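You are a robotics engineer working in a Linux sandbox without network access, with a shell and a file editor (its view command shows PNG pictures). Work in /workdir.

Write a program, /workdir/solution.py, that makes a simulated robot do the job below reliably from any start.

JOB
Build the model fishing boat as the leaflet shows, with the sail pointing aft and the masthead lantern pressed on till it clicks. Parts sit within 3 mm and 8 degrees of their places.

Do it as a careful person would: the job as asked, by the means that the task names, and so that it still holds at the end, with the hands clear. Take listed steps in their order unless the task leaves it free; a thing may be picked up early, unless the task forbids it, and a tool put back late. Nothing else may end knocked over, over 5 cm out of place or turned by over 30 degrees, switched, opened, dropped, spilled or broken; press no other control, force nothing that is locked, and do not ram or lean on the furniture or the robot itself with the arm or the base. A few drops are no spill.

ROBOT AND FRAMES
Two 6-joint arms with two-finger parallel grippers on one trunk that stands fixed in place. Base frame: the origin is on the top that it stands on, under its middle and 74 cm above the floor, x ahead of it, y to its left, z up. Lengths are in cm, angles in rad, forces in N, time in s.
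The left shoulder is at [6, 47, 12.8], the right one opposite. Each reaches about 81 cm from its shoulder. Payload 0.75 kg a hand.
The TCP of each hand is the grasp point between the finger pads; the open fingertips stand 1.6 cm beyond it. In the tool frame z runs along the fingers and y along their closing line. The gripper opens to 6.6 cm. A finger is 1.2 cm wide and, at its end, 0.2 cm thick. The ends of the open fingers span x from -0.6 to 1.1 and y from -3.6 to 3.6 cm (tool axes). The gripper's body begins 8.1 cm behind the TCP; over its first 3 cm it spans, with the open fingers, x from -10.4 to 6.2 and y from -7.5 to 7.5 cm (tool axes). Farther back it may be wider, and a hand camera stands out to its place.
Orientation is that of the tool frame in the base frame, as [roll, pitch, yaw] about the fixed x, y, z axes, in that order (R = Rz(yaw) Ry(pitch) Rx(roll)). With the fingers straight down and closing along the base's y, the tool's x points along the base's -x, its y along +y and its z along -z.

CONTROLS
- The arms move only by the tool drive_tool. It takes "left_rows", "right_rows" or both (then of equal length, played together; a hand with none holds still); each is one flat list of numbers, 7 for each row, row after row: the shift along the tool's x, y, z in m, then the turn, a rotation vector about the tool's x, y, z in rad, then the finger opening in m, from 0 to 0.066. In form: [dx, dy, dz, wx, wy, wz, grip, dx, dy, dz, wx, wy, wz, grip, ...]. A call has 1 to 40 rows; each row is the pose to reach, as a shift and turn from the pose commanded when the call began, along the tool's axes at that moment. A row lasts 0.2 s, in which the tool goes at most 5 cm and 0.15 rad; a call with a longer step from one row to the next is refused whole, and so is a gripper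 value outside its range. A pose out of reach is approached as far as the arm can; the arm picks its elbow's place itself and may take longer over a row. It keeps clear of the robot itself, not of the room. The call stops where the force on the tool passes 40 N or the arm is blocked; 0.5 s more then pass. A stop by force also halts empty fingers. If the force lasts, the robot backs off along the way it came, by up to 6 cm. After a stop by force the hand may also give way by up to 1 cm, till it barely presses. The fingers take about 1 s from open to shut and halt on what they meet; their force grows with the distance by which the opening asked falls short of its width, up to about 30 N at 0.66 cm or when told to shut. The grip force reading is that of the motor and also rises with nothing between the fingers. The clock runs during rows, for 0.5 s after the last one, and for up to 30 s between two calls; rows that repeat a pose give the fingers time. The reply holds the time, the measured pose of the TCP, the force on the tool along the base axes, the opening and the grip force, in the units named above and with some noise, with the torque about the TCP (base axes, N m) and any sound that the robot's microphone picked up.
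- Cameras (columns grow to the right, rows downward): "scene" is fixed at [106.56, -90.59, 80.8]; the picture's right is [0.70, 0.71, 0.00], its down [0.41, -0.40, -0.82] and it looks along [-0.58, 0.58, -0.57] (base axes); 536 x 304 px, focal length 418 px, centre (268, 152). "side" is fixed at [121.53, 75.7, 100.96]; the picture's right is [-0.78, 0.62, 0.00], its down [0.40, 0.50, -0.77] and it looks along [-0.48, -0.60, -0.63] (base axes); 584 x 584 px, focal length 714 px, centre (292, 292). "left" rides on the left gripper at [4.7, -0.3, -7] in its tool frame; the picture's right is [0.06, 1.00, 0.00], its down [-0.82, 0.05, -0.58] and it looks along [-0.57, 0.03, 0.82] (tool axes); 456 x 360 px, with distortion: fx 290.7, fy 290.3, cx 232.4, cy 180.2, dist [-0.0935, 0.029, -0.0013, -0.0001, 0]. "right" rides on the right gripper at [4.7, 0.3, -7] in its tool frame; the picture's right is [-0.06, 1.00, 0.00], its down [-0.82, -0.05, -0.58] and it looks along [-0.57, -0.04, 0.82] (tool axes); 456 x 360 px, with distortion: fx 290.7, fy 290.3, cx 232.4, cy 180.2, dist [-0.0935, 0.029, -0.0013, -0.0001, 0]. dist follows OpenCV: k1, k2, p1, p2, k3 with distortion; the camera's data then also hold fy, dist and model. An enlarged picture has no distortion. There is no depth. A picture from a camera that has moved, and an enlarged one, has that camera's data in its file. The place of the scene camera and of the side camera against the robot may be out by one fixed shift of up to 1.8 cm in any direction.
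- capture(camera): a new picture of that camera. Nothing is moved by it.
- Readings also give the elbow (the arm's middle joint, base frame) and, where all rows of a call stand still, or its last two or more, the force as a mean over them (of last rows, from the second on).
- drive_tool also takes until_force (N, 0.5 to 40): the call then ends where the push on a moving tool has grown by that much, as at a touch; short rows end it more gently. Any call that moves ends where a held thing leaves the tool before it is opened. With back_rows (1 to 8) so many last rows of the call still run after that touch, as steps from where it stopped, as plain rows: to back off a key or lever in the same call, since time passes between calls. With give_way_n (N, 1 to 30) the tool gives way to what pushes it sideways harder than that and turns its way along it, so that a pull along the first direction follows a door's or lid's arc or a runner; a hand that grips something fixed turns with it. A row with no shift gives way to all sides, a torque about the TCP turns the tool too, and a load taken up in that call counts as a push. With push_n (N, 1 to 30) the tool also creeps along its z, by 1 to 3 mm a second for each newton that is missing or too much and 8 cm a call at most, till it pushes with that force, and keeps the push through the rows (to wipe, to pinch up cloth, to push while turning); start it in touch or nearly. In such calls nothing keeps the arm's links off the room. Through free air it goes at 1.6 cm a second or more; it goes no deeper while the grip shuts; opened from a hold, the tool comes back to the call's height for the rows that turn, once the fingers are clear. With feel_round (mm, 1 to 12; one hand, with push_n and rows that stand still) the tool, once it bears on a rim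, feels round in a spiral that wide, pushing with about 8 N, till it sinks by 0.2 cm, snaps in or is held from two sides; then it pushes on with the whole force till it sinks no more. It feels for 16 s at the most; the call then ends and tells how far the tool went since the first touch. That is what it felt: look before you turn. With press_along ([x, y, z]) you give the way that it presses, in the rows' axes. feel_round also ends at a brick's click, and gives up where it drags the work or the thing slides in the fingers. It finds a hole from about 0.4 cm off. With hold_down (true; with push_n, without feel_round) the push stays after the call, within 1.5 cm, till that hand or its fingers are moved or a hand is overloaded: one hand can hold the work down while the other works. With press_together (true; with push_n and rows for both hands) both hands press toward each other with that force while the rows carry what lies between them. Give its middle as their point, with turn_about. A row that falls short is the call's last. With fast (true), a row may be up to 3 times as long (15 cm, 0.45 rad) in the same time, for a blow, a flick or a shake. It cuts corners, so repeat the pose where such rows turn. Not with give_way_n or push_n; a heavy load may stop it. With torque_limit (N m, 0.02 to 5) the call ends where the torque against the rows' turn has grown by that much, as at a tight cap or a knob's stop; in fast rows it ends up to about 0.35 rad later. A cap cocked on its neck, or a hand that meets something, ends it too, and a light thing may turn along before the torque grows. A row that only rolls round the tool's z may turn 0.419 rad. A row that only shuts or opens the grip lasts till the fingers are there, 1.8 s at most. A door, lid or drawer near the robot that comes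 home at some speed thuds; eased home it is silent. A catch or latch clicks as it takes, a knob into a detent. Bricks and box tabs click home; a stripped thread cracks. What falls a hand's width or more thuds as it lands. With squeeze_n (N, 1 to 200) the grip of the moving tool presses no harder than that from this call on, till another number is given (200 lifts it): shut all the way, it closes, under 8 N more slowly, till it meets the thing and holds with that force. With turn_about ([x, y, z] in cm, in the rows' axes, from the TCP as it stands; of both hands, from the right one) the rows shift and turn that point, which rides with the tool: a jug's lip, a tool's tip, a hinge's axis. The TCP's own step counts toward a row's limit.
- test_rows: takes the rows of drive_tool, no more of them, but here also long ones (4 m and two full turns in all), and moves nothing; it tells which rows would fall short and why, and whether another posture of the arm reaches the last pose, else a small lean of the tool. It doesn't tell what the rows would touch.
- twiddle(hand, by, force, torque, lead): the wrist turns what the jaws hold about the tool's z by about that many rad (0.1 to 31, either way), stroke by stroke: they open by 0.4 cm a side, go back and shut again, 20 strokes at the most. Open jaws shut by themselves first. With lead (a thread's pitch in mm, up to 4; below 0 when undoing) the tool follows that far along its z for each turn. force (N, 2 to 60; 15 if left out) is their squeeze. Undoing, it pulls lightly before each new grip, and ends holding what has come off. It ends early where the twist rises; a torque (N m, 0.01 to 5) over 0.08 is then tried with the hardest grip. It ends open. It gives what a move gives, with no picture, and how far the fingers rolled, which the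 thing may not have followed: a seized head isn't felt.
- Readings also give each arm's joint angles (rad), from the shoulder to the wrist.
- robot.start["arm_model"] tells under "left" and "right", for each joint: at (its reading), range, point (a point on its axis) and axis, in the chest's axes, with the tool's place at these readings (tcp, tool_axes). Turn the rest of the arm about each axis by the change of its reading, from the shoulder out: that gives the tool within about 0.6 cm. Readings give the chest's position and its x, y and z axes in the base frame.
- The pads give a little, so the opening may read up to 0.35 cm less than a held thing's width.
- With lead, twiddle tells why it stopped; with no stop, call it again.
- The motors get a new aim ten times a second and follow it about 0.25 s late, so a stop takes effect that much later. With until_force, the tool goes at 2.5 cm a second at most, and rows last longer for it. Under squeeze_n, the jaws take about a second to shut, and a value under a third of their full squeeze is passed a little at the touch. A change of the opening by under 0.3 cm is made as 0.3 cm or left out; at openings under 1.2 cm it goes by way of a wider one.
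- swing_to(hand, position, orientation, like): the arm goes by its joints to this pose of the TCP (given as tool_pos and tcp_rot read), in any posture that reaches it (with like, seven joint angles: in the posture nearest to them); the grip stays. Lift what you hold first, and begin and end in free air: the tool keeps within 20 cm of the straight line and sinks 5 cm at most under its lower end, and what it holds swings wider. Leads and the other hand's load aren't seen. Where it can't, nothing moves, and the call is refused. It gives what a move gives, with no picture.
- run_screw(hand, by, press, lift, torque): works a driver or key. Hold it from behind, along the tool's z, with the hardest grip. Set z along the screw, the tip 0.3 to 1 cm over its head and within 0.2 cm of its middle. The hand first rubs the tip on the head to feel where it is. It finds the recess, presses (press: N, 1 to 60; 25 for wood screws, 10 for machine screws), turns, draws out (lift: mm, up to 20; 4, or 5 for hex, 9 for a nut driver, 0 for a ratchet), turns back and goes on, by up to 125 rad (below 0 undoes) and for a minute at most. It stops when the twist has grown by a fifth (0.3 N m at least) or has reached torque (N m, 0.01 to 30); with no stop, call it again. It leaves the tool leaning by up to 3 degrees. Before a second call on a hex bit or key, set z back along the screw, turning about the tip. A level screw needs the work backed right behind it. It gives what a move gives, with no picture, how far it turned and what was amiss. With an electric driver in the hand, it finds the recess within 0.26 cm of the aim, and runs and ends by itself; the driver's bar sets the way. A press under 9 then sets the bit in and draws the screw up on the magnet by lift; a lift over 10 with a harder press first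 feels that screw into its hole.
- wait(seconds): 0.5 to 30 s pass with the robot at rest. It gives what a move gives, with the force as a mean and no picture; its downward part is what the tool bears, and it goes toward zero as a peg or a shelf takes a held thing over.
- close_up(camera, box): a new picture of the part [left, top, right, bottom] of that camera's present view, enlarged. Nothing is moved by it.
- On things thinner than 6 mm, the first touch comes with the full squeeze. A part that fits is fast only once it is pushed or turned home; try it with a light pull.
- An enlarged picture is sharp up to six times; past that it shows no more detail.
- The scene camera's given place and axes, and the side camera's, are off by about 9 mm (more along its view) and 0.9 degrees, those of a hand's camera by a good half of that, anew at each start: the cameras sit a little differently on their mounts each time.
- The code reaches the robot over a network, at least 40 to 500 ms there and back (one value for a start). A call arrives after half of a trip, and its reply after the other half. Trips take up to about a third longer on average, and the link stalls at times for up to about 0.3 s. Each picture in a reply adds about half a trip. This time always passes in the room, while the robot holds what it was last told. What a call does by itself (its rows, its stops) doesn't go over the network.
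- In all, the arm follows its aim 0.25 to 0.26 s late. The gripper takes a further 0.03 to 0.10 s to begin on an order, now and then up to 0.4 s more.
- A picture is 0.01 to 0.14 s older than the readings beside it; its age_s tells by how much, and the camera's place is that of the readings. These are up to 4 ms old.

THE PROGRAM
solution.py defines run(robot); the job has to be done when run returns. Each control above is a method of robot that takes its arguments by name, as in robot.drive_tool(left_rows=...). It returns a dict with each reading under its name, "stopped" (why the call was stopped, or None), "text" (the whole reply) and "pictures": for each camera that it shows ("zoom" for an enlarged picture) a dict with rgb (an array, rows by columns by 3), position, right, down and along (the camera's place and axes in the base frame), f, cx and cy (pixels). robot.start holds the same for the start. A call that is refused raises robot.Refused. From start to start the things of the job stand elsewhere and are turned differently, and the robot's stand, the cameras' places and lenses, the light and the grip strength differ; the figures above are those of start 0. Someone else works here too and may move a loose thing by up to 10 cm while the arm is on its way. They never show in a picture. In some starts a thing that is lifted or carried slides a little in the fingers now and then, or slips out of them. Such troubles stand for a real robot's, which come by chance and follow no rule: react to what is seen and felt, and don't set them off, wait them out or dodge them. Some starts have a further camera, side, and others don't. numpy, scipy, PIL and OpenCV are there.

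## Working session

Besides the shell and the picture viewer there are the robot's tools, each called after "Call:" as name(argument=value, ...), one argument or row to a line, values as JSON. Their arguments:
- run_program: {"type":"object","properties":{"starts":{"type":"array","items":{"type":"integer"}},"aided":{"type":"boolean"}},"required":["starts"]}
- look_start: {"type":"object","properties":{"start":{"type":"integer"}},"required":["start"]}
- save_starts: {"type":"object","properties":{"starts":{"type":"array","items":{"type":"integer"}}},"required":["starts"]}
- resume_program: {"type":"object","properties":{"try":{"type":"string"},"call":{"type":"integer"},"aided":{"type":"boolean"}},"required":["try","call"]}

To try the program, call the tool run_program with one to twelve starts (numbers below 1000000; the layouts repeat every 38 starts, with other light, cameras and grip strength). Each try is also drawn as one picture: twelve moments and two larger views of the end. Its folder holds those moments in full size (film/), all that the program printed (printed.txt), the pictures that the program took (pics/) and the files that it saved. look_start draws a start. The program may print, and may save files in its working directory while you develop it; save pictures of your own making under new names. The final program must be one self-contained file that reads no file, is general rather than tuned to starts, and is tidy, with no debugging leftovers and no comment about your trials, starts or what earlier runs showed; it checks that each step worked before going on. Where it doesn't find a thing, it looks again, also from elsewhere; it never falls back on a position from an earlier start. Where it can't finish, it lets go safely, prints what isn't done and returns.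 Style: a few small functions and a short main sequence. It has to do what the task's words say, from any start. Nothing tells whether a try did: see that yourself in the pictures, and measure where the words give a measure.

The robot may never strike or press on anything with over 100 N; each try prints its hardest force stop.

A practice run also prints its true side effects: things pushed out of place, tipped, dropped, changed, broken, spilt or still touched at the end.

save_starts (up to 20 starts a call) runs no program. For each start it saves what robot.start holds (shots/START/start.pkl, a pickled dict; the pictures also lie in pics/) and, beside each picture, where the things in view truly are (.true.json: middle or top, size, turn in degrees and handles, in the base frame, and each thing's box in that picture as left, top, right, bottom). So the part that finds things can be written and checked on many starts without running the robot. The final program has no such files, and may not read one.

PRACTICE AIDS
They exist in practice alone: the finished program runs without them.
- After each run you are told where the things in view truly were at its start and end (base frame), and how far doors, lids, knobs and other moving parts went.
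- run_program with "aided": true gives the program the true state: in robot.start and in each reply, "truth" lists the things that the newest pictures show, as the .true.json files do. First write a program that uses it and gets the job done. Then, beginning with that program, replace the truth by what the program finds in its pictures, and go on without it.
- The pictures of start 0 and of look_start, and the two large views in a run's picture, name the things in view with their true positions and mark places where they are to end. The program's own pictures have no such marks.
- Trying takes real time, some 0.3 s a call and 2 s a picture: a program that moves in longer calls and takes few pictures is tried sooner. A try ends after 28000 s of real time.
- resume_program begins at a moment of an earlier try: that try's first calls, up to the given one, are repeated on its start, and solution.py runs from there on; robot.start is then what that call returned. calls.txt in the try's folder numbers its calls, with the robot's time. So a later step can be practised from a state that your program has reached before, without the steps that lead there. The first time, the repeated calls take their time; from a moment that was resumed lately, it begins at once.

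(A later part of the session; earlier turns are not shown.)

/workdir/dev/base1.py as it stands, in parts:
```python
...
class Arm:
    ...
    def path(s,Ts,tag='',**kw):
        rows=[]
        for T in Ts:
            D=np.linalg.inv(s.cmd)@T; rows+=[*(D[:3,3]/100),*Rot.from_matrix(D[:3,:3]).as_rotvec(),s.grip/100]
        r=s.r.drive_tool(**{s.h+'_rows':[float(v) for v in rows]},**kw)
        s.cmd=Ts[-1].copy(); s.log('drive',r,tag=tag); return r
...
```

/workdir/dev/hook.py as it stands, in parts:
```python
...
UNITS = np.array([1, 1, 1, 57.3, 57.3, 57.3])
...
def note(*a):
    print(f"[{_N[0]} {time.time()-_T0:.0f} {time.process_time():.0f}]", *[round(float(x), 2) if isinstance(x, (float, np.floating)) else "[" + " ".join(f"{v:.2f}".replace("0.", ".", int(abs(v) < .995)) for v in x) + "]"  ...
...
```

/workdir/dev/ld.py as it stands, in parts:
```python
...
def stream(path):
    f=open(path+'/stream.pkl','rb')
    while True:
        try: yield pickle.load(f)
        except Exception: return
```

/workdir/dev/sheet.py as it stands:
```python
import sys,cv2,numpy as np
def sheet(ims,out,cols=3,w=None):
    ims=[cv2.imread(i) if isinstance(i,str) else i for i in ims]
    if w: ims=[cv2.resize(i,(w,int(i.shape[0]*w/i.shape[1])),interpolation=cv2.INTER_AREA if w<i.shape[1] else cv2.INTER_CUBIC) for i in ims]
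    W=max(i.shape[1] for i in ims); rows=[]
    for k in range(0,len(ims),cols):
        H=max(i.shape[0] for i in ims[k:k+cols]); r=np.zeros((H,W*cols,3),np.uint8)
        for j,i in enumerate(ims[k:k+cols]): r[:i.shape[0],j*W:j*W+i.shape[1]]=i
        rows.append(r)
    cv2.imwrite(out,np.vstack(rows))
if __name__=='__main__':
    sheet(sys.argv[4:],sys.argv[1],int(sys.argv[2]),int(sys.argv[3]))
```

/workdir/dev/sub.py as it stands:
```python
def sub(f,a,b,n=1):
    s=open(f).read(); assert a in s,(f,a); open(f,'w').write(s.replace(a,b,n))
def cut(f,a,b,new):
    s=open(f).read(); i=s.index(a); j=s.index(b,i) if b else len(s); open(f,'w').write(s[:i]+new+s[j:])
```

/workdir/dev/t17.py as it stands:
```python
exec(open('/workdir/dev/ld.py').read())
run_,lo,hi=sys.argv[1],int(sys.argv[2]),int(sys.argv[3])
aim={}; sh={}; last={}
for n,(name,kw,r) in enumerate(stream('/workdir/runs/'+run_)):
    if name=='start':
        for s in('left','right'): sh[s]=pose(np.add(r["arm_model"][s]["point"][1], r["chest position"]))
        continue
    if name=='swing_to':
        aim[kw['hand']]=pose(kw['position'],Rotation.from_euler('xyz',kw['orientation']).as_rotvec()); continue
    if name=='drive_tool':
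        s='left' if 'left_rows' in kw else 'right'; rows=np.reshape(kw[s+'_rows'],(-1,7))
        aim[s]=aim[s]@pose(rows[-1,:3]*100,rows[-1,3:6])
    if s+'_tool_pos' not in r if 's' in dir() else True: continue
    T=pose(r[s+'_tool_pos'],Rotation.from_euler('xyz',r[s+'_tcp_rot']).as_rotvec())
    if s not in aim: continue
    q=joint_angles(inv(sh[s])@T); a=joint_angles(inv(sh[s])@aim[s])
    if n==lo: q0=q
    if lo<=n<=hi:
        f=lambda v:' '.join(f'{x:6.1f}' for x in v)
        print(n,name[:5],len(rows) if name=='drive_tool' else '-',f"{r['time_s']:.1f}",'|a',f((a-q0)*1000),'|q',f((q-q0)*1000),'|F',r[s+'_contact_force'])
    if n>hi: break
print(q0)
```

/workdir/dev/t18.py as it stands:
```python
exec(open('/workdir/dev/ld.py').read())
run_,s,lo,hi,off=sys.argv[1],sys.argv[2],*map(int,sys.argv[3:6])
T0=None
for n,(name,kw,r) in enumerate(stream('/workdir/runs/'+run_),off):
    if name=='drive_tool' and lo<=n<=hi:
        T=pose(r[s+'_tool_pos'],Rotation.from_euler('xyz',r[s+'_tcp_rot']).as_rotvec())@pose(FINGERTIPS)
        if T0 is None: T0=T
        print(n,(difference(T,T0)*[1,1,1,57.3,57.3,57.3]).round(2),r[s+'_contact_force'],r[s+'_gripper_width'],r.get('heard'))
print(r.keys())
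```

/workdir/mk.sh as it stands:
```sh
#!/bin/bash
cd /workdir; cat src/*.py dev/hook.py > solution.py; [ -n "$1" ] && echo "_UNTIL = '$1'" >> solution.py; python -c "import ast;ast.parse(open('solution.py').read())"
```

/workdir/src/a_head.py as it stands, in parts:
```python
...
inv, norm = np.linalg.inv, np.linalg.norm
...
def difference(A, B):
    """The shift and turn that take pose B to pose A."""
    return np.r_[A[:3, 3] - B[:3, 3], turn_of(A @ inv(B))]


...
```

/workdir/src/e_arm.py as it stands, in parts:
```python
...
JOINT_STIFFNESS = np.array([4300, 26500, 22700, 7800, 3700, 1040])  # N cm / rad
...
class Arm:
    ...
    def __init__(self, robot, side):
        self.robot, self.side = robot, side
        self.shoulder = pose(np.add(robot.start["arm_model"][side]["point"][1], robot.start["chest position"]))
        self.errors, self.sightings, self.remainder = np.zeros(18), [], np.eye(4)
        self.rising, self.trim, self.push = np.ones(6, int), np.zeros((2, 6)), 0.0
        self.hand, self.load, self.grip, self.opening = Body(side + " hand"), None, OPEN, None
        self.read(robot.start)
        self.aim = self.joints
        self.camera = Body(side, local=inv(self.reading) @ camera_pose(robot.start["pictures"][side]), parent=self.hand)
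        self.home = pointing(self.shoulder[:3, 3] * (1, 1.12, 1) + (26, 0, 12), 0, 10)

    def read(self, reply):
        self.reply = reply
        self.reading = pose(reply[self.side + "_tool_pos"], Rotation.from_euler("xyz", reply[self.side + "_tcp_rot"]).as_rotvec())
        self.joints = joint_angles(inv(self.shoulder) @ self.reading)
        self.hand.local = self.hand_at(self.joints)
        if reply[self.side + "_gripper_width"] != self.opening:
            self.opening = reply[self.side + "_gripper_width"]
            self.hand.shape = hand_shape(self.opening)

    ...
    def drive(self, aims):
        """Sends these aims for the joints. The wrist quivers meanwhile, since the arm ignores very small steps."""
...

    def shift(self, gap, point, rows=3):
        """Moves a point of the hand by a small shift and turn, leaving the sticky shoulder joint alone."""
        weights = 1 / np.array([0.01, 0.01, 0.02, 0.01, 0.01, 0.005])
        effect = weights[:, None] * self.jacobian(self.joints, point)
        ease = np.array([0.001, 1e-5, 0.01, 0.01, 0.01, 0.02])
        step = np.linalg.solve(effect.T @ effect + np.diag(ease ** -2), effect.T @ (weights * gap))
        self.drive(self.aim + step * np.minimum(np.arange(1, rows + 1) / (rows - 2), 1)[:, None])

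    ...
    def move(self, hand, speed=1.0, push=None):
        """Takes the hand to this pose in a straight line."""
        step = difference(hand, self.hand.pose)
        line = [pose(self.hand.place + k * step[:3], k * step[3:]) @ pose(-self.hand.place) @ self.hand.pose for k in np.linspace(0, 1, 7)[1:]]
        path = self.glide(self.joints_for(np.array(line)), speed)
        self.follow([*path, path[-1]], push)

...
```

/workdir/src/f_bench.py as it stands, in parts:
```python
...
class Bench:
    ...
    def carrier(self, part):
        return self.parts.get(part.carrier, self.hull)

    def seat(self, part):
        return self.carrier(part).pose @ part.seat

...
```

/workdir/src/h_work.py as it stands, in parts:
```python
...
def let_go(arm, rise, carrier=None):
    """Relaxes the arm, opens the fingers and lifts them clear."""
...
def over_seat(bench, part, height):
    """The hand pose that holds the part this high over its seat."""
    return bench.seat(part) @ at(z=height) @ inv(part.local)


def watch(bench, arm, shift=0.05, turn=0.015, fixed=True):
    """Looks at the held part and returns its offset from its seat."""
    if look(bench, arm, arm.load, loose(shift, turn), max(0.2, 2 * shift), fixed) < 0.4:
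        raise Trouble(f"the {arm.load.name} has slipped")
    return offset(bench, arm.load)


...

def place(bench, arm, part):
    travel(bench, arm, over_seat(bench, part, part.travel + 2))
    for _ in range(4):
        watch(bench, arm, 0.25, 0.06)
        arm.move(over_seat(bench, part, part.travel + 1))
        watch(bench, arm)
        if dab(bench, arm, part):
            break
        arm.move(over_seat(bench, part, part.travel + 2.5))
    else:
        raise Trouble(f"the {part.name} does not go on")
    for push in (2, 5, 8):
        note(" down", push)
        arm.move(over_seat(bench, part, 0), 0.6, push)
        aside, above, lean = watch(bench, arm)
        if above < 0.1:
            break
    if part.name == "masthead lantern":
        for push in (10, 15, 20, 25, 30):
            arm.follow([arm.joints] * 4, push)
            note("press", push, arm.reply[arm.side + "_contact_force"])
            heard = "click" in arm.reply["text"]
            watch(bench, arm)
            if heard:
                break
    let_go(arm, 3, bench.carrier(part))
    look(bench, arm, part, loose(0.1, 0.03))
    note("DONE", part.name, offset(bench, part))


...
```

View /workdir/tmp/a.png

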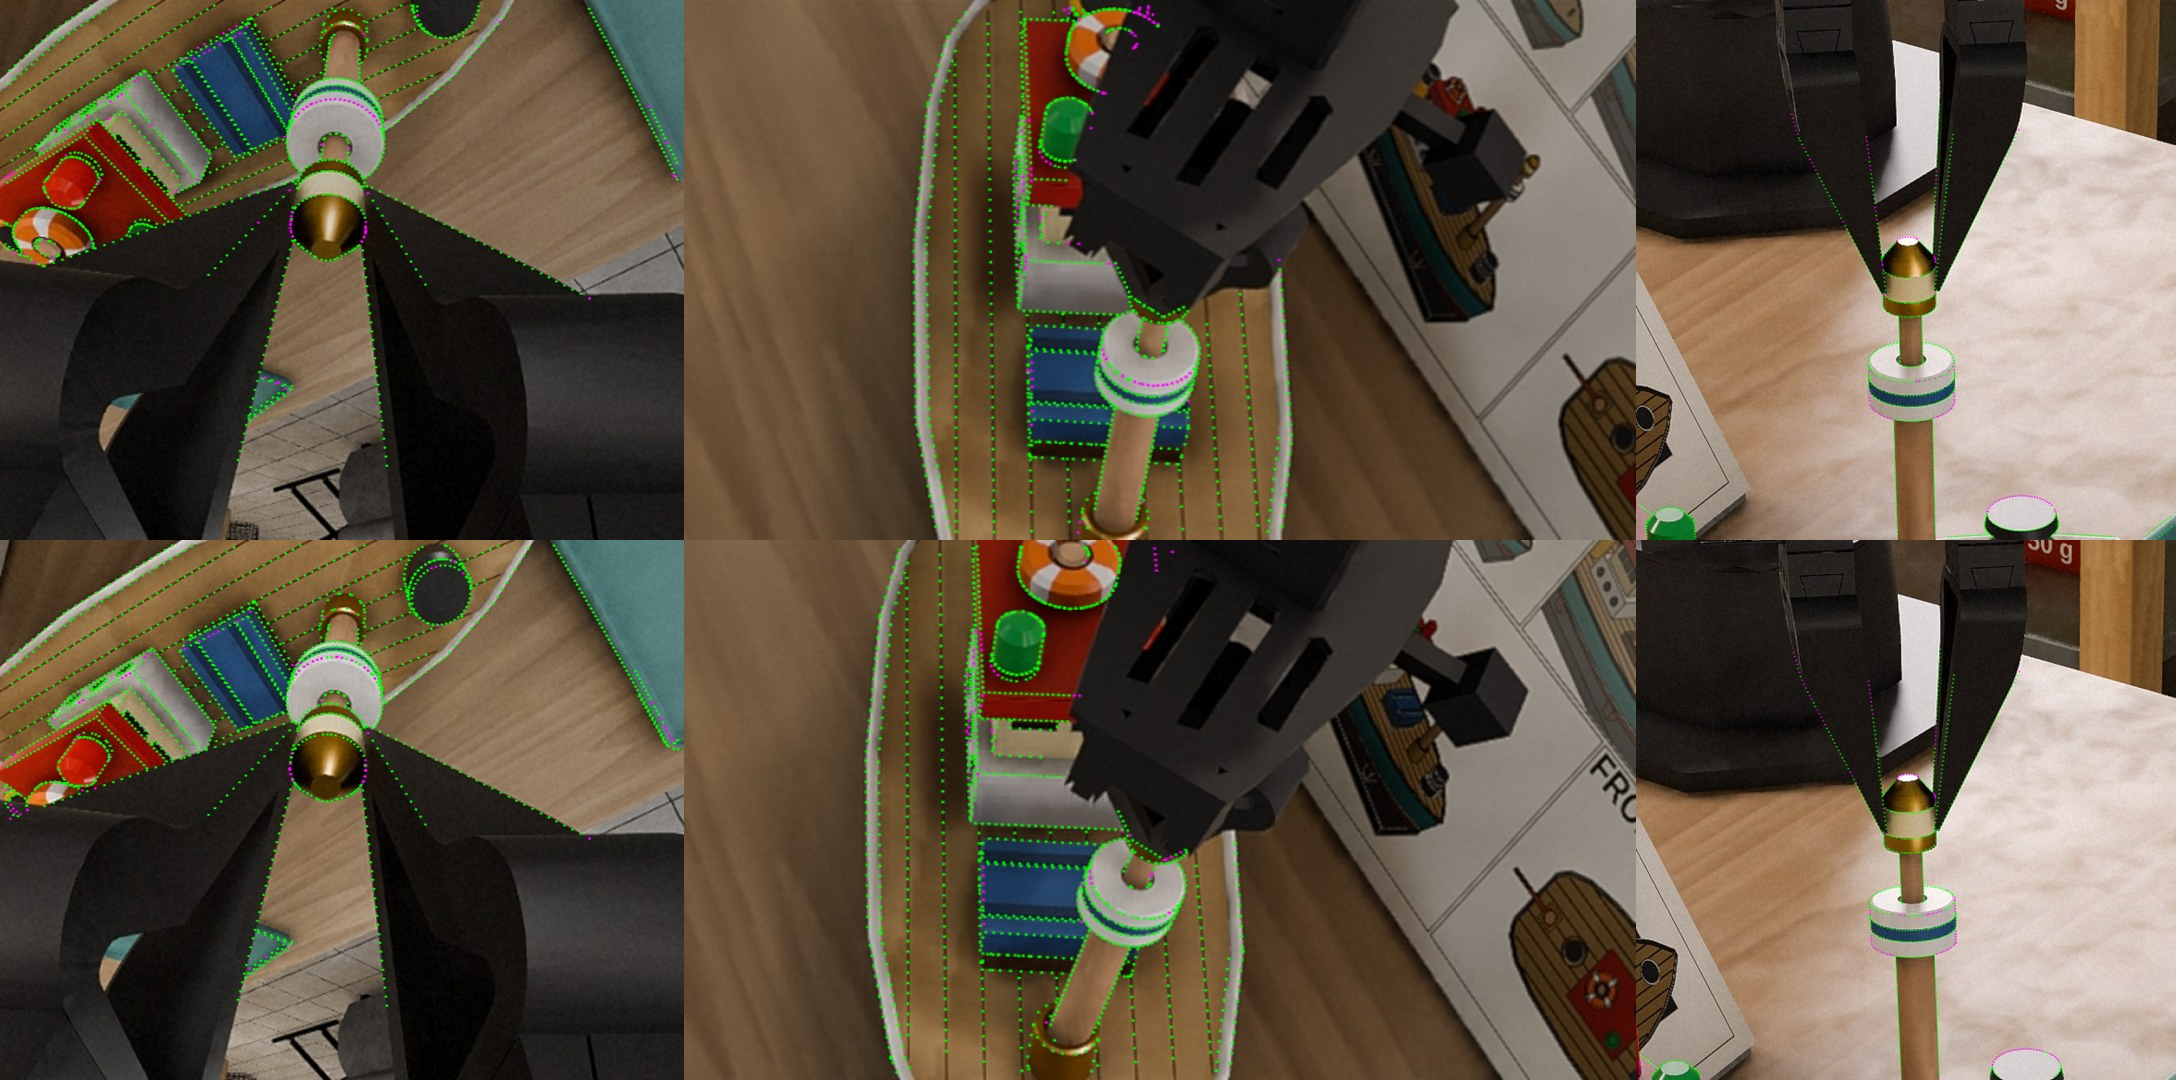

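```bash
cd /workdir && cat > tmp/e.py <<'E'
import sys; sys.path.insert(0,'dev')
from sub import *
f='src/e_arm.py'
sub(f,'''    def shift(self, gap, point, rows=3):
        """Moves a point of the hand by a small shift and turn, leaving the sticky shoulder joint alone."""
        weights = 1 / np.array([0.01, 0.01, 0.02, 0.01, 0.01, 0.005])
        effect = weights[:, None] * self.jacobian(self.joints, point)
''','''    def shift(self, gap, point, rows=3, push=0):
        """Moves a point of the hand a little, leaving the sticky shoulder alone, and pushes down by so much more (N)."""
        weights, jacobian = 1 / np.array([0.01, 0.01, 0.02, 0.01, 0.01, 0.005]), self.jacobian(self.joints, point)
        effect = weights[:, None] * jacobian
''')
sub(f,'''        self.drive(self.aim + step * np''','''        step -= push * jacobian[2] / JOINT_STIFFNESS
        self.push += push
        self.drive(self.aim + step * np''')
sub(f,'''        self.reply = reply
''','''        self.reply = reply
        self.clicked |= any(sound in str(reply.get("heard")) for sound in ("click", "snap"))
''')
sub(f,'''self.rising, self.trim, self.push = np.ones(6, int), np.zeros((2, 6)), 0.0''','''self.rising, self.trim, self.push, self.clicked = np.ones(6, int), np.zeros((2, 6)), 0.0, False''')
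f='src/h_work.py'
cut(f,'''    for push in (2, 5, 8):''','''    let_go(arm, 3, bench''','''    if part.name == "masthead lantern":
        press_home(bench, arm, part)
    else:
        for push in (2, 5, 8):
            note(" down", push)
            arm.move(over_seat(bench, part, 0), 0.6, push)
            if watch(bench, arm)[1] < 0.16:
                break
''')
sub(f,'''def place(bench, arm, part):
''','''def press_home(bench, arm, part):
    """Presses ever harder, keeping the mast upright, until the part clicks."""
    upright = bench.seat(bench.carrier(part)) @ part.seat
    while not arm.clicked and arm.push < 32:
        gap = difference(upright, part.pose) * (1, 1, 0, 0, 0, 0)
        arm.shift(0.6 * gap, part.local[:3, 3], 4, push=2)
        note("press", arm.push, difference(upright, part.pose) * UNITS, arm.reply[arm.side + "_contact_force"])
    watch(bench, arm, 0.2, 0.05)


def place(bench, arm, part):
    arm.clicked = False
''')
E
python tmp/e.py && ./mk.sh
```

```text
(no output)
```

Call:
run_program(
  starts=[0,5,2,7,13,22],
  aided=true,
)

```text
start 0: the program ran to its end; ended at 993 s after 544 calls; force stops 0; side effects: none; picture: runs/016_start0/film.png
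truly, at the start (base frame, cm): model boat hull middle [49.0, -5.0, 6.2], turned 90.0 degrees; cabin block middle [47.8, -39.9, 1.7], turned 93.0 degrees; wheelhouse block middle [47.3, -30.9, 1.9], turned 93.0 degrees; wheelhouse roof middle [56.3, -39.5, 1.7], turned 93.0 degrees; boat funnel middle [55.3, -30.5, 3.1], turned 93.0 degrees; red side lantern middle [64.4, -41.1, 1.4], turned 93.0 degrees; green side lantern middle [64.1, -35.6, 1.4], turned 93.0 degrees; model lifebuoy middle [63.8, -29.6, 1.0], turned 93.0 degrees; foremast middle [43.4, 24.2, 6.5], turned 91.0 degrees; mizzen sail middle [43.2, 32.7, 6.0], turned 91.0 degrees; hatch cover middle [51.8, 24.9, 1.4], turned 91.0 degrees; model capstan middle [51.6, 34.4, 1.8], turned 91.0 degrees; lookout barrel middle [60.3, 25.1, 1.2], turned 91.0 degrees; masthead lantern middle [60.1, 34.6, 1.6], turned 91.0 degrees; boat leaflet middle [19.3, -1.6, 13.3], turned 91.0 degrees; teal parts tray middle [51.7, 29.4, 1.2], turned 91.0 degrees
truly, at the end (base frame, cm): model boat hull middle [41.8, 2.7, 6.2], turned 73.0 degrees; cabin block middle [40.5, -1.6, 7.4], turned 73.0 degrees; wheelhouse block middle [40.5, -1.6, 10.0], turned 73.0 degrees; wheelhouse roof middle [40.5, -1.7, 12.6], turned 71.0 degrees; boat funnel middle [38.9, -6.8, 8.8], turned 150.0 degrees; red side lantern middle [39.5, 0.8, 13.5], turned 140.0 degrees; green side lantern middle [42.8, -0.3, 13.5], turned 106.0 degrees; model lifebuoy middle [40.0, -3.1, 13.1], turned 126.0 degrees; foremast middle [44.0, 9.8, 12.2], turned 87.0 degrees; mizzen sail middle [37.2, -12.5, 11.7], turned 73.0 degrees; hatch cover middle [42.5, 5.0, 7.2], turned 72.0 degrees; model capstan middle [45.1, 13.6, 7.5], turned 56.0 degrees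; lookout barrel middle [44.0, 9.8, 14.9], turned 80.0 degrees; masthead lantern middle [44.0, 9.8, 18.4], turned 64.0 degrees; teal parts tray middle [55.6, -35.5, 0.6], turned 93.0 degrees; teal parts tray middle [51.7, 29.3, 1.2], turned 92.0 degrees
the left arm stopped: stopped in row 40 (left hand): the held thing left the tool; the commanded pose is now the measured one
the left arm stopped: stopped in row 16 (left hand): the held thing left the tool; the commanded pose is now the measured one

start 5: the program ran to its end; ended at 119 s after 33 calls; force stops 0; side effects: none; picture: runs/016_start5/film.png
truly, at the start (base frame, cm): model boat hull middle [49.0, 5.0, 6.2], turned 90.0 degrees; cabin block middle [45.2, -32.6, 1.7], turned 99.0 degrees; wheelhouse block middle [43.8, -23.7, 1.9], turned 99.0 degrees; wheelhouse roof middle [53.6, -31.2, 1.7], turned 99.0 degrees; boat funnel middle [51.7, -22.4, 3.1], turned 99.0 degrees; red side lantern middle [61.8, -31.9, 1.4], turned 99.0 degrees; green side lantern middle [60.9, -26.5, 1.4], turned 99.0 degrees; model lifebuoy middle [60.0, -20.5, 1.0], turned 99.0 degrees; foremast middle [45.7, 33.7, 6.5], turned 86.0 degrees; mizzen sail middle [46.3, 42.2, 6.0], turned 86.0 degrees; hatch cover middle [54.2, 33.6, 1.4], turned 86.0 degrees; model capstan middle [54.9, 43.1, 1.8], turned 86.0 degrees; lookout barrel middle [62.7, 33.0, 1.2], turned 86.0 degrees; masthead lantern middle [63.4, 42.5, 1.6], turned 86.0 degrees; boat leaflet middle [20.2, -3.1, 13.3], turned 100.0 degrees; teal parts tray middle [52.5, -27.3, 0.6], turned 99.0 degrees
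truly, at the end (base frame, cm): model boat hull middle [56.8, -0.1, 6.2], turned 89.0 degrees; cabin block middle [45.2, -32.6, 1.7], turned 99.0 degrees; wheelhouse block middle [43.8, -23.7, 1.9], turned 99.0 degrees; wheelhouse roof middle [53.6, -31.2, 1.7], turned 99.0 degrees; boat funnel middle [51.7, -22.4, 3.1], turned 99.0 degrees; red side lantern middle [61.8, -31.9, 1.4], turned 99.0 degrees; green side lantern middle [60.9, -26.5, 1.4], turned 99.0 degrees; model lifebuoy middle [60.0, -20.5, 1.0], turned 99.0 degrees; foremast middle [45.7, 33.7, 6.5], turned 86.0 degrees; mizzen sail middle [46.3, 42.2, 6.0], turned 86.0 degrees; hatch cover middle [54.2, 33.6, 1.4], turned 86.0 degrees; model capstan middle [54.9, 43.1, 1.8], turned 86.0 degrees; lookout barrel middle [62.7, 33.0, 1.2], turned 86.0 degrees; masthead lantern middle [63.4, 42.5, 1.6], turned 86.0 degrees; boat leaflet middle [20.2, -3.1, 13.3], turned 100.0 degrees; teal parts tray middle [54.5, 38.1, 1.2], turned 86.0 degrees
    ~~~~~~~~~^^^^^^^^^^^^^^^^^^^^^^^^^^^^^^^^
  File "solution.py", line 1162, in take_hold
    raise Trouble(f"the {thing.name} is not where it was")
<run_path>.Trouble: the hull is not where it was

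start 2: the program ran to its end; ended at 137 s after 33 calls; force stops 0; side effects: none; picture: runs/016_start2/film.png
truly, at the start (base frame, cm): model boat hull middle [49.4, -7.8, 6.2], turned -7.0 degrees; cabin block middle [44.5, -36.7, 1.7], turned 86.0 degrees; wheelhouse block middle [45.2, -27.7, 1.9], turned 86.0 degrees; wheelhouse roof middle [53.0, -37.3, 1.7], turned 86.0 degrees; boat funnel middle [53.2, -28.3, 3.1], turned 86.0 degrees; red side lantern middle [60.8, -39.9, 1.4], turned 86.0 degrees; green side lantern middle [61.2, -34.4, 1.4], turned 86.0 degrees; model lifebuoy middle [61.7, -28.4, 1.0], turned 86.0 degrees; foremast middle [43.6, 21.8, 6.5], turned 90.0 degrees; mizzen sail middle [43.6, 30.3, 6.0], turned 90.0 degrees; hatch cover middle [52.1, 22.2, 1.4], turned 90.0 degrees; model capstan middle [52.1, 31.7, 1.8], turned 90.0 degrees; lookout barrel middle [60.6, 22.2, 1.2], turned 90.0 degrees; masthead lantern middle [60.6, 31.7, 1.6], turned 90.0 degrees; boat leaflet middle [18.9, -0.4, 13.3], turned 98.0 degrees; teal parts tray middle [52.1, 26.7, 1.2], turned 90.0 degrees
truly, at the end (base frame, cm): model boat hull middle [49.6, -0.6, 6.2], turned -12.0 degrees; cabin block middle [44.5, -36.7, 1.7], turned 86.0 degrees; wheelhouse block middle [45.2, -27.7, 1.9], turned 86.0 degrees; wheelhouse roof middle [53.0, -37.3, 1.7], turned 86.0 degrees; boat funnel middle [53.2, -28.3, 3.1], turned 86.0 degrees; red side lantern middle [60.8, -39.9, 1.4], turned 86.0 degrees; green side lantern middle [61.2, -34.4, 1.4], turned 86.0 degrees; model lifebuoy middle [61.7, -28.4, 1.0], turned 86.0 degrees; foremast middle [43.6, 21.8, 6.5], turned 90.0 degrees; mizzen sail middle [43.6, 30.3, 6.0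], turned 90.0 degrees; hatch cover middle [52.1, 22.2, 1.4], turned 90.0 degrees; model capstan middle [52.1, 31.7, 1.8], turned 90.0 degrees; lookout barrel middle [60.6, 22.2, 1.2], turned 90.0 degrees; masthead lantern middle [60.6, 31.7, 1.6], turned 90.0 degrees; teal parts tray middle [52.8, -33.3, 0.6], turned 86.0 degrees; boat leaflet middle [18.9, -0.4, 13.3], turned 98.0 degrees
    ~~~~~~~~~^^^^^^^^^^^^^^^^^^^^^^^^^^^^^^^^
  File "solution.py", line 1162, in take_hold
    raise Trouble(f"the {thing.name} is not where it was")
<run_path>.Trouble: the hull is not where it was

start 7: the program ran to its end; ended at 351 s after 154 calls; force stops 5, the hardest at 40 N; side effects: boat cabin is still touched; picture: runs/016_start7/film.png
truly, at the start (base frame, cm): model boat hull middle [49.0, -5.0, 6.2], turned 90.0 degrees; cabin block middle [44.5, -40.6, 1.7], turned 88.0 degrees; wheelhouse block middle [44.8, -31.6, 1.9], turned 88.0 degrees; wheelhouse roof middle [53.0, -40.9, 1.7], turned 88.0 degrees; boat funnel middle [52.8, -31.9, 3.1], turned 88.0 degrees; red side lantern middle [60.9, -43.1, 1.4], turned 88.0 degrees; green side lantern middle [61.1, -37.6, 1.4], turned 88.0 degrees; model lifebuoy middle [61.3, -31.6, 1.0], turned 88.0 degrees; foremast middle [44.8, 23.4, 6.5], turned 95.0 degrees; mizzen sail middle [44.1, 31.9, 6.0], turned 95.0 degrees; hatch cover middle [53.2, 24.5, 1.4], turned 95.0 degrees; model capstan middle [52.4, 34.0, 1.8], turned 95.0 degrees; lookout barrel middle [61.7, 25.2, 1.2], turned 95.0 degrees; masthead lantern middle [60.9, 34.7, 1.6], turned 95.0 degrees; boat leaflet middle [20.3, -8.5, 13.3], turned 79.0 degrees; teal parts tray middle [52.8, 29.0, 1.2], turned 95.0 degrees
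truly, at the end (base frame, cm): model boat hull middle [47.9, -5.7, 6.2], turned 88.0 degrees; cabin block middle [45.0, -40.6, 1.7], turned 88.0 degrees; wheelhouse block middle [44.8, -31.6, 1.9], turned 88.0 degrees; wheelhouse roof middle [53.0, -40.9, 1.6], turned 88.0 degrees; boat funnel middle [52.8, -31.9, 3.1], turned 88.0 degrees; red side lantern middle [61.0, -43.1, 1.4], turned 88.0 degrees; green side lantern middle [61.1, -37.6, 1.4], turned 88.0 degrees; model lifebuoy middle [61.3, -31.6, 1.0], turned 88.0 degrees; foremast middle [44.8, 23.4, 6.5], turned 95.0 degrees; mizzen sail middle [44.1, 31.9, 6.0], turned 95.0 degrees; hatch cover middle [53.2, 24.5, 1.4], turned 95.0 degrees; model capstan middle [52.4, 34.0, 1.8], turned 95.0 degrees; lookout barrel middle [61.7, 25.2, 1.2], turned 95.0 degrees; masthead lantern middle [60.9, 34.7, 1.6], turned 95.0 degrees; teal parts tray middle [52.7, -36.9, 0.6], turned 88.0 degrees; boat leaflet middle [20.3, -8.5, 13.3], turned 79.0 degrees
the left arm stopped: stopped in row 6 (left hand): the force on the tool passed its limit at 40 N (the readings are from after the stop); the commanded pose is now the measured one
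the left arm stopped: stopped in row 7 (left hand): the force on the tool passed its limit at 40 N (the readings are from after the stop); the commanded pose is now the measured one
the left arm stopped: stopped in row 6 (left hand): the force on the tool passed its limit at 40 N (the readings are from after the stop); the commanded pose is now the measured one
the left arm stopped: stopped in row 7 (left hand): the force on the tool passed its limit at 40 N (the readings are from after the stop); the commanded pose is now the measured one
the left arm stopped: stopped in row 4 (left hand): the force on the tool passed its limit at 40 N (the readings are from after the stop); the commanded pose is now the measured one
   ~~~~~~~~~^^^^^^^^^^^^^^^^^^^^^^^^^^^^^^^^
  File "solution.py", line 1165, in take_hold
    raise Trouble(f"the {thing.name} is not where it was")
<run_path>.Trouble: the cabin is not where it was

start 13: the program ran to its end; ended at 945 s after 489 calls; force stops 0; side effects: none; picture: runs/016_start13/film.png
truly, at the start (base frame, cm): model boat hull middle [49.0, -5.0, 6.2], turned 90.0 degrees; cabin block middle [45.5, -37.6, 1.7], turned 88.0 degrees; wheelhouse block middle [45.8, -28.6, 1.9], turned 88.0 degrees; wheelhouse roof middle [54.0, -37.9, 1.7], turned 88.0 degrees; boat funnel middle [53.8, -28.9, 3.1], turned 88.0 degrees; red side lantern middle [61.9, -40.2, 1.4], turned 88.0 degrees; green side lantern middle [62.1, -34.7, 1.4], turned 88.0 degrees; model lifebuoy middle [62.3, -28.7, 1.0], turned 88.0 degrees; foremast middle [43.5, 21.0, 6.5], turned 90.0 degrees; mizzen sail middle [43.5, 29.5, 6.0], turned 90.0 degrees; hatch cover middle [52.0, 21.5, 1.4], turned 90.0 degrees; model capstan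 middle [52.0, 31.0, 1.8], turned 90.0 degrees; lookout barrel middle [60.5, 21.5, 1.2], turned 90.0 degrees; masthead lantern middle [60.5, 31.0, 1.6], turned 90.0 degrees; boat leaflet middle [18.4, -7.8, 13.3], turned 89.0 degrees; teal parts tray middle [52.0, 26.0, 1.2], turned 90.0 degrees
truly, at the end (base frame, cm): model boat hull middle [40.4, 0.0, 6.2], turned 73.0 degrees; cabin block middle [39.0, -4.3, 7.4], turned 73.0 degrees; wheelhouse block middle [39.0, -4.3, 10.0], turned 73.0 degrees; wheelhouse roof middle [39.0, -4.3, 12.6], turned 73.0 degrees; boat funnel middle [37.5, -9.4, 8.8], turned 136.0 degrees; red side lantern middle [38.0, -1.8, 13.5], turned 135.0 degrees; green side lantern middle [41.2, -2.8, 13.5], turned 104.0 degrees; model lifebuoy middle [38.6, -5.7, 13.1], turned 126.0 degrees; foremast middle [42.5, 7.1, 12.2], turned 81.0 degrees; mizzen sail middle [35.7, -15.2, 11.7], turned 73.0 degrees; hatch cover middle [41.1, 2.3, 7.2], turned 72.0 degrees; model capstan middle [43.7, 11.0, 7.5], turned 43.0 degrees; lookout barrel middle [42.5, 7.1, 14.9], turned 67.0 degrees; masthead lantern middle [42.5, 7.1, 18.4], turned 66.0 degrees; teal parts tray middle [53.6, -33.9, 0.6], turned 88.0 degrees; teal parts tray middle [52.0, 26.0, 1.2], turned 90.0 degrees

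start 22: the program ran to its end; ended at 828 s after 474 calls; force stops 0; side effects: none; picture: runs/016_start22/film.png
truly, at the start (base frame, cm): model boat hull middle [44.6, -2.4, 6.2], turned 25.0 degrees; cabin block middle [41.2, -29.6, 1.7], turned 89.0 degrees; wheelhouse block middle [41.3, -20.6, 1.9], turned 89.0 degrees; wheelhouse roof middle [49.7, -29.7, 1.7], turned 89.0 degrees; boat funnel middle [49.3, -20.7, 3.1], turned 89.0 degrees; red side lantern middle [57.6, -31.8, 1.4], turned 89.0 degrees; green side lantern middle [57.7, -26.3, 1.4], turned 89.0 degrees; model lifebuoy middle [57.8, -20.3, 1.0], turned 89.0 degrees; foremast middle [41.1, 33.0, 6.5], turned 89.0 degrees; mizzen sail middle [41.3, 41.5, 6.0], turned 89.0 degrees; hatch cover middle [49.7, 33.3, 1.4], turned 89.0 degrees; model capstan middle [49.9, 42.8, 1.8], turned 89.0 degrees; lookout barrel middle [58.2, 33.1, 1.2], turned 89.0 degrees; masthead lantern middle [58.4, 42.6, 1.6], turned 89.0 degrees; boat leaflet middle [16.0, -8.2, 13.3], turned 88.0 degrees; teal parts tray middle [49.2, -25.7, 0.6], turned 89.0 degrees
truly, at the end (base frame, cm): model boat hull middle [39.5, 4.9, 6.2], turned 68.0 degrees; cabin block middle [37.8, 0.7, 7.4], turned 67.0 degrees; wheelhouse block middle [37.8, 0.7, 10.0], turned 68.0 degrees; wheelhouse roof middle [37.8, 0.7, 12.6], turned 67.0 degrees; boat funnel middle [35.7, -4.3, 8.8], turned 131.0 degrees; red side lantern middle [37.0, 3.2, 13.5], turned 129.0 degrees; green side lantern middle [40.1, 1.9, 13.5], turned 92.0 degrees; model lifebuoy middle [37.2, -0.7, 13.1], turned 121.0 degrees; foremast middle [42.3, 11.7, 12.2], turned 63.0 degrees; mizzen sail middle [33.5, -9.8, 11.7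], turned 68.0 degrees; hatch cover middle [40.5, 7.1, 7.2], turned 68.0 degrees; model capstan middle [43.9, 15.5, 7.5], turned 39.0 degrees; lookout barrel middle [42.3, 11.7, 14.9], turned 61.0 degrees; masthead lantern middle [42.3, 11.7, 18.4], turned 49.0 degrees; teal parts tray middle [49.7, 37.8, 1.2], turned 89.0 degrees; teal parts tray middle [49.2, -25.7, 0.6], turned 89.0 degrees
```

```bash
cd /workdir && grep -v "creep" runs/016_start7/notes.txt | sed -n '/fingers/,$p' | head -24 | cut -c1-170; echo ...; tail -22 runs/016_start7/notes.txt | head -9 | cut -c1-170; python dev/t18.py 016_start7 left 30 45 0
```

```text
[12 133 35] fingers 0.65 [.54 .22 -.41]
[12 134 36] cal 0.78 [-1.55 -1.20 .81 .02 -.01 -.09]
[14 140 36] cal 0.75 [.47 -.49 -.00 -.01 -.01 -.01]
[17 150 37] cal 0.79 [.10 .39 .14 -.01 .01 -.01]
[19 157 38] cal 0.8 [.33 -.53 -.05 .00 .00 .00]
[22 166 38] fingers 0.83 [1.13 .18 -.69]
[22 167 39] cal 0.77 [-.29 -.99 -.02 .01 .00 -.04]
[24 173 39] cal 0.74 [.11 -.04 -.01 .01 .00 .00]
[26 181 40] cal 0.73 [.04 .03 -.12 -.00 -.00 -.00]
[28 190 41] cal 0.77 [-.12 .03 .04 -.00 .00 -.00]
[29 196 41] CHECKPOINT calibrated
[29 197 42] berth [41.00 1.50 70.00] 1.33 inf
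[29 198 42] hull left 4.45 35.0 [41.00 1.50] 70.0
[34 213 44]   look hull 0.82 0.82 0.78 hand [.02 .05 .04 .09 -.03 .01] thing [.00 .00 .00 .01 -.05 -.00]
[36 218 45]   look hull 0.81 0.81 0.8 hand [-.06 .01 -.03 .07 -.01 -.01] thing [-.04 .02 .00 -.05 -.01 .06]
[37 220 45]  grip 4.45 4.45 32.8
[38 223 46]   look hull 0.79 0.79 0.79 hand [-.00 .02 -.01 -.07 -.15 .03] thing [.01 -.01 .00 -.09 -.13 -.03]
[39 228 46] [-.02 .19 -.04] 4.45
[40 230 46] TEXT drive_tool ['stops so far: 1, the hardest at 40 N', 'stopped in row 6 (left hand): the force on the tool passed its limit at 40 N (the readings are from 
[41 232 46] TEXT drive_tool ['stops so far: 1, the hardest at 40 N']
[42 233 46] TEXT drive_tool ['stops so far: 1, the hardest at 40 N']
[43 235 46] TEXT drive_tool ['stops so far: 1, the hardest at 40 N']
[48 241 49]   look hull 0.82 0.82 0.78 hand [.06 -.02 .04 .11 .12 -.06] thing [.05 -.07 .00 -.00 -.00 -.19]
[49 249 49] TEXT drive_tool ['stops so far: 1, the hardest at 40 N']
...
[148 465 79] TEXT drive_tool ['stops so far: 5, the hardest at 40 N']
[148 465 79] CHECKPOINT cabin
[148 466 79] PICK cabin right 1.26 12.0 6.0
[149 470 80] TEXT drive_tool ['stops so far: 5, the hardest at 40 N']
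[152 472 81]   look cabin 0.83 0.0 0.73 hand [-.04 .01 -.01 .27 .11 .07] thing [-.01 -.02 -.00 -.02 -.02 .06]
[153 478 81] TEXT drive_tool ['stops so far: 5, the hardest at 40 N']
[154 479 81]   look cabin 0.36 0.0 0.66 hand [-.06 .03 .06 -.22 -.11 -.09] thing [.17 -.02 .00 .00 .01 -.08]
[154 479 81] Traceback (most recent call last):
  File "solution.py", line 1370, in run
30 [ 0.  0.  0.  0.  0. -0.] [-10.4, 8.2, -1.2] 6.59 None
31 [-0.77 -1.61 -0.96 -0.54 -0.55 -2.39] [-9.5, 8.7, -0.2] 6.59 None
35 [-0.89 -1.68 -4.04 -0.5  -0.31 -2.44] [-14.0, 12.2, -1.3] 6.59 None
37 [-0.9  -1.72 -4.06 -0.67 -0.37 -2.7 ] [-1.5, 2.4, 2.8] 4.45 None
39 [-0.87 -1.61 -4.    0.13 -0.33 -3.1 ] [-10.5, 10.0, -6.8] 4.45 None
40 [-0.91 -1.5  -4.08 -0.5  -0.31 -3.01] [-19.1, 15.6, -5.0] 4.45 None
41 [-0.91 -1.49 -4.07 -0.5  -0.31 -3.01] [4.1, -5.1, -11.0] 4.45 None
42 [-0.86 -1.6  -3.02 -1.28 -0.73 -2.75] [3.5, -4.3, -4.7] 6.56 None
43 [-0.62 -1.71  2.37 -2.14 -1.89 -2.58] [-7.6, 7.4, -1.4] 6.56 None
dict_keys(['stopped', 'text', 'taken', 'truth', 'pictures'])
```

```bash
cd /workdir && cat > dev/sum.py <<'E'
import sys,re
for run in sys.argv[1:]:
    out=[];n=c=d=0;p=''
    for l in open(f'/workdir/runs/{run}/notes.txt'):
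        t=l.split('] ',1)[-1].strip()
        if t=='enter': n+=1
        if t.startswith('creep'): c+=1
        if t.startswith('down'): d+=1
        if t.startswith('press'): p=' P'+t.split()[1]
        if t.startswith('TROUBLE'): out.append('\n   '+l.split()[0]+'] '+t[:110]+'\n  ')
        if t.startswith('DONE'):
            out.append(f"{t[5:9]} e{n} c{c} d{d}{p} {t[t.index('['):]}"); n=c=d=0
    print(run,'; '.join(out), l[:20].strip())
E
python dev/sum.py 016_start0 016_start13 016_start22; for s in 0 13 22; do grep -A3 "press" runs/016_start$s/notes.txt | grep -v look| cut -c1-120; done
```

```text
016_start0 cabi e1 c9 d1 [.06 .03 .21]; whee e1 c2 d1 [.04 .03 .25]; roof e1 c3 d1 [.07 .02 .20]; red  e1 c2 d1 [.04 -.02 .62]; gree e1 c3 d1 [.05 -.01 .87]; life e1 c4 d1 [.04 -.03 .82]; funn e1 c3 d1 [.01 -.00 .22]; sail e11 c4 d1 [.07 .01 2.29]; hatc e1 c2 d1 [.03 .11 .79]; caps e1 c3 d1 [.02 .01 .13]; fore e1 c3 d1 [.01 -.07 .13]; barr e1 c3 d1 [.04 -.01 .64]; mast e1 c2 d0 P26.0 [.02 .23 .75] [544 1759 226] end
016_start13 cabi e2 c4 d1 [.05 .02 .26]; whee e1 c3 d1 [.05 .02 .18]; roof e1 c2 d1 [.05 .02 .44]; red  e1 c5 d1 [.03 -.03 .69]; gree e1 c2 d1 [.03 -.03 .67]; life e1 c4 d1 [.02 -.02 .34]; funn e1 c2 d1 [.02 -.00 .19]; sail e1 c4 d1 [.08 .03 2.48]; hatc e1 c3 d1 [.04 .11 .57]; caps e1 c4 d1 [.01 -.01 .05]; fore e1 c2 d1 [.02 .03 .07]; barr e1 c3 d1 [.04 -.12 .36]; mast e2 c4 d0 P20.0 [.02 .10 .60] [489 1827 214] end
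016_start22 cabi e1 c4 d1 [.03 .02 .02]; whee e1 c2 d1 [.04 .02 .31]; roof e1 c3 d1 [.03 .00 .29]; red  e1 c2 d1 [.05 -.03 .50]; gree e1 c2 d1 [.04 -.01 .86]; life e1 c2 d1 [.02 -.01 .56]; funn e1 c2 d1 [.01 -.01 .11]; sail e1 c2 d1 [.07 .02 2.30]; hatc e1 c3 d1 [.04 .09 .51]; caps e1 c2 d1 [.03 -.01 .14]; fore e1 c2 d1 [.06 -.02 .53]; barr e1 c3 d1 [.03 -.07 .17]; mast e1 c2 d0 P20.0 [.01 .17 .25] [474 1511 206] end
[521 1608 218] press 2.0 [.16 -.02 -.25 -.14 -.11 .49] [4.4, -2.8, -0.8]
[522 1616 218] press 4.0 [.10 -.08 -.24 -.40 .11 .70] [1.1, -1.3, 0.6]
[523 1623 218] press 6.0 [.06 -.02 -.22 -.17 .10 .44] [4.0, -2.6, 4.7]
[524 1630 218] press 8.0 [.10 -.07 -.20 -.39 .12 .81] [-0.4, 0.4, 3.2]
[525 1638 218] press 10.0 [.09 -.04 -.20 -.08 .17 .48] [10.7, -9.1, 11.6]
[526 1646 218] press 12.0 [.22 -.21 -.22 -.28 .06 .53] [-9.0, 8.8, 1.5]
[527 1654 218] press 14.0 [.10 -.18 -.21 -.29 .43 .74] [-3.0, 2.0, 7.5]
[528 1661 219] press 16.0 [-.02 -.08 -.21 -.16 .55 .74] [2.3, -1.6, 12.3]
[529 1669 219] press 18.0 [.02 -.03 -.10 -.08 .61 .61] [-3.5, 3.7, 9.9]
[530 1677 219] press 20.0 [.02 -.04 -.09 -.08 .62 .78] [1.7, -1.2, 16.7]
[531 1686 219] press 22.0 [.08 -.02 -.07 -.25 .47 .74] [3.3, -2.9, 17.3]
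[532 1695 219] press 24.0 [.14 -.08 .35 -.60 .01 .88] [4.2, -4.5, 19.5]
[533 1703 219] TEXT drive_tool ['heard: snap']
[533 1703 219] press 26.0 [.12 -.05 .49 -.52 .07 .63] [4.3, -4.2, 20.0]
[536 1713 222]   offset [-.02 .00 .19 .12 -.95 -.02]
[469 1661 209] press 2.0 [.13 -.06 -.16 -.70 -.50 -.27] [6.7, -8.2, 3.8]
[470 1673 209] press 4.0 [.17 -.08 -.14 -.74 -.54 -.38] [-1.0, 0.0, 0.0]
[471 1685 209] press 6.0 [.11 -.02 -.14 -.57 -.39 -.39] [3.7, -3.8, 4.4]
[472 1697 209] press 8.0 [.02 -.06 -.16 -.68 -.27 -.60] [0.4, -1.4, 4.2]
[473 1709 209] press 10.0 [.03 -.07 -.13 -.68 -.26 -.31] [-1.4, 2.0, 5.0]
[474 1721 209] press 12.0 [.08 -.14 -.13 -.81 -.38 -.42] [-7.0, 7.8, 2.8]
[475 1732 209] press 14.0 [.03 -.10 -.11 -.63 -.16 -.68] [-1.3, 1.4, 10.6]
[476 1744 209] press 16.0 [.04 -.13 -.10 -.66 -.11 -.35] [7.7, -7.5, 17.9]
[477 1756 209] press 18.0 [.10 -.02 -.09 -.24 -.26 -.51] [-0.1, -1.2, 14.8]
[478 1766 209] TEXT drive_tool ['heard: snap']
[478 1766 209] press 20.0 [.03 -.04 -.01 -.56 -.24 -.72] [-5.6, 7.0, 12.5]
[481 1777 212]   offset [-.01 .00 .06 -.02 -.23 .45]
[454 1408 201] press 2.0 [.17 -.09 -.26 .10 -.43 -.41] [-1.6, 2.0, -2.4]
[455 1417 201] press 4.0 [.12 -.11 -.26 .01 -.20 -.40] [7.2, -6.7, 5.4]
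[456 1424 201] press 6.0 [.05 -.06 -.24 .28 .10 -.33] [9.2, -9.0, 8.3]
[457 1430 201] press 8.0 [.07 -.09 -.23 .20 .02 -.33] [9.1, -8.4, 10.8]
[458 1436 201] press 10.0 [.09 -.11 -.22 .20 .02 -.33] [0.0, 1.2, 5.2]
[459 1442 201] press 12.0 [.08 -.09 -.21 .28 .10 -.32] [0.8, -0.3, 7.0]
[460 1448 201] press 14.0 [.05 -.07 -.20 .32 .15 -.32] [7.0, -6.8, 15.0]
[461 1455 201] press 16.0 [.08 -.08 -.20 .41 .07 -.70] [3.6, -3.4, 15.0]
[462 1462 201] press 18.0 [.14 .02 -.20 .52 -.04 -.26] [5.4, -4.7, 17.4]
[463 1468 201] TEXT drive_tool ['heard: snap']
[463 1468 201] press 20.0 [.09 -.08 -.08 .48 .16 -.46] [-3.1, 2.2, 14.9]
[466 1474 203]   offset [-.00 -.00 .15 .14 .06 .37]
```

```bash
cd /workdir && python dev/t17.py 016_start7 35 43; python dev/t17.py 016_start0 34 44; grep -v creep runs/016_start0/notes.txt | sed -n '/berth/,/CHECKPOINT cabin/p' | grep -v look | cut -c1-150; cat > dev/t19.py <<'E'
exec(open('/workdir/dev/ld.py').read())
for run_ in sys.argv[1:]:
  D=[]
  for n,(name,kw,r) in enumerate(stream('/workdir/runs/'+run_)):
    if name=='drive_tool':
        s='left' if 'left_rows' in kw else 'right'
        D.append((r[s+'_joint angles'][3],norm(r[s+'_contact_force']),s=='left'))
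  D=np.array(D)
  for s in (0,1): print(run_,s,[(a,int(m.sum()),round(D[m,1].max())) for a in (.2,.3,.4,.5,.6,.7,.8,1,1.2) for m in [(D[:,0]>a)&(D[:,0]<a+.1)&(D[:,2]==s)] if m.any()])
E
python dev/t19.py 016_start7 016_start0 016_start13 016_start22; ls runs/016_start7/fit_015*
```

```text
35 drive 11 125.6 |a   -3.6  -12.2   -7.5   -5.3   -1.1   -5.8 |q    0.0    0.0    0.0    0.0    0.0    0.0 |F [-14.0, 12.2, -1.3]
37 drive 2 127.8 |a   -3.6  -12.2   -7.5   -5.3   -1.1   -5.8 |q    0.5    0.7    0.8   -4.4   -1.2    7.1 |F [-1.5, 2.4, 2.8]
39 drive 6 131.0 |a   -2.2  -19.3  -34.9   -2.1    9.2   -4.7 |q    0.0   11.3  -27.1    9.8   25.1   -1.1 |F [-10.5, 10.0, -6.8]
40 drive 40 132.7 |a   63.7 -324.2  491.1 -150.6   29.9  490.3 |q    3.4   -2.8    6.7   -5.6    3.0   15.1 |F [-19.1, 15.6, -5.0]
41 drive 2 133.7 |a   69.9 -361.5  478.1 -167.6   46.8  487.2 |q    3.6   -3.3    7.2   -5.6    2.9   15.3 |F [4.1, -5.1, -11.0]
42 drive 2 134.8 |a   69.9 -361.5  478.1 -167.6   46.8  487.2 |q    3.9  -18.4    6.7   -9.9    2.4   10.8 |F [3.5, -4.3, -4.7]
43 drive 11 137.8 |a   70.4 -381.5  395.2 -139.4  130.8  413.0 |q    4.5  -25.8 -152.7   19.3  126.2  -63.1 |F [-7.6, 7.4, -1.4]
[-0.719  1.097  0.545 -0.493  1.122  0.952]
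34 drive 12 132.6 |a    0.2  -37.8   -6.2  -10.6   -3.1    0.1 |q    0.0    0.0    0.0    0.0    0.0    0.0 |F [20.0, -18.4, -1.1]
36 drive 3 134.8 |a    0.3  -37.8   -1.6  -10.5   -8.5    0.3 |q   -0.1   -2.5   13.2   -4.2  -15.9    2.2 |F [19.1, -16.8, -1.4]
37 drive 2 136.7 |a    0.3  -37.8   -1.6  -10.5   -8.5    0.3 |q    1.0   -1.2    7.9   -0.8   -2.9    0.5 |F [5.5, -5.9, 0.6]
39 drive 6 139.5 |a   -0.8  -51.1  -23.7    2.5    7.3  -12.4 |q   -1.3   -3.3    0.5   15.4   15.3   -9.5 |F [7.1, -6.1, -5.1]
40 drive 40 148.7 |a   72.3 -329.8  510.7 -165.7   23.7  510.3 |q   71.1 -289.6  507.8 -160.7   28.3  511.0 |F [1.2, -1.2, 0.1]
41 drive 2 149.8 |a   75.5 -362.8  506.5 -172.7   25.5  511.1 |q   71.3 -302.1  502.3 -165.5   29.2  513.5 |F [8.9, -7.6, -2.3]
42 drive 2 150.9 |a   75.5 -362.8  506.5 -172.7   25.5  511.1 |q   72.1 -304.0  503.8 -166.7   27.7  518.5 |F [8.5, -8.2, -3.6]
43 drive 10 153.6 |a   77.1 -410.1  417.9 -140.1  115.1  441.5 |q   73.6 -355.1  427.1 -136.3  113.6  446.7 |F [4.4, -4.0, -4.2]
[-0.744  1.097  0.54  -0.438  1.116  0.991]
[28 199 43] berth [42.50 1.50 70.00] 1.19 inf
[28 199 43] hull left 4.45 35.0 [42.50 1.50] 70.0
[37 221 46]  grip 4.46 4.45 29.8
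[39 225 46] [-.24 .13 .20] 4.46
[40 238 46] TEXT drive_tool ['stopped in row 40 (left hand): the held thing left the tool; the commanded pose is now the measured one']
[50 257 49] berth [42.50 1.50 70.00] 1.18 1.4
[50 257 49] hull left 3.45 12.0 [42.50 1.50] 70.0
[61 277 51]  grip 3.46 3.45 29.7
[63 282 52] [-.14 .12 .47] 3.46
[64 289 52] TEXT drive_tool ['stopped in row 16 (left hand): the held thing left the tool; the commanded pose is now the measured one']
[73 308 55] berth [42.50 1.50 70.00] 1.17 0.79
[73 308 55] CHECKPOINT cabin
016_start7 0 []
016_start7 1 [(0.2, 1, 10), (0.3, 1, 4), (0.4, 2, 13), (0.5, 17, 28), (0.6, 11, 31), (0.7, 26, 25), (0.8, 1, 21), (1.2, 1, 5)]
016_start0 0 [(0.5, 1, 24), (0.6, 4, 7), (0.7, 3, 21), (0.8, 3, 24), (1, 20, 20), (1.2, 4, 5)]
016_start0 1 [(0.6, 2, 20), (0.7, 4, 27), (0.8, 5, 23), (1, 39, 21), (1.2, 12, 12)]
016_start13 0 [(0.7, 2, 29), (0.8, 4, 22), (1, 19, 22), (1.2, 9, 15)]
016_start13 1 [(0.6, 1, 8), (0.7, 11, 24), (0.8, 9, 24), (1, 17, 20), (1.2, 5, 16)]
016_start22 0 [(0.5, 1, 9), (0.6, 4, 22), (0.7, 11, 27), (0.8, 12, 24), (1, 5, 21)]
016_start22 1 [(0.7, 3, 11), (0.8, 3, 19), (1, 7, 18), (1.2, 20, 18)]
runs/016_start7/fit_0152_050.jpg
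runs/016_start7/fit_0154_051.jpg
```

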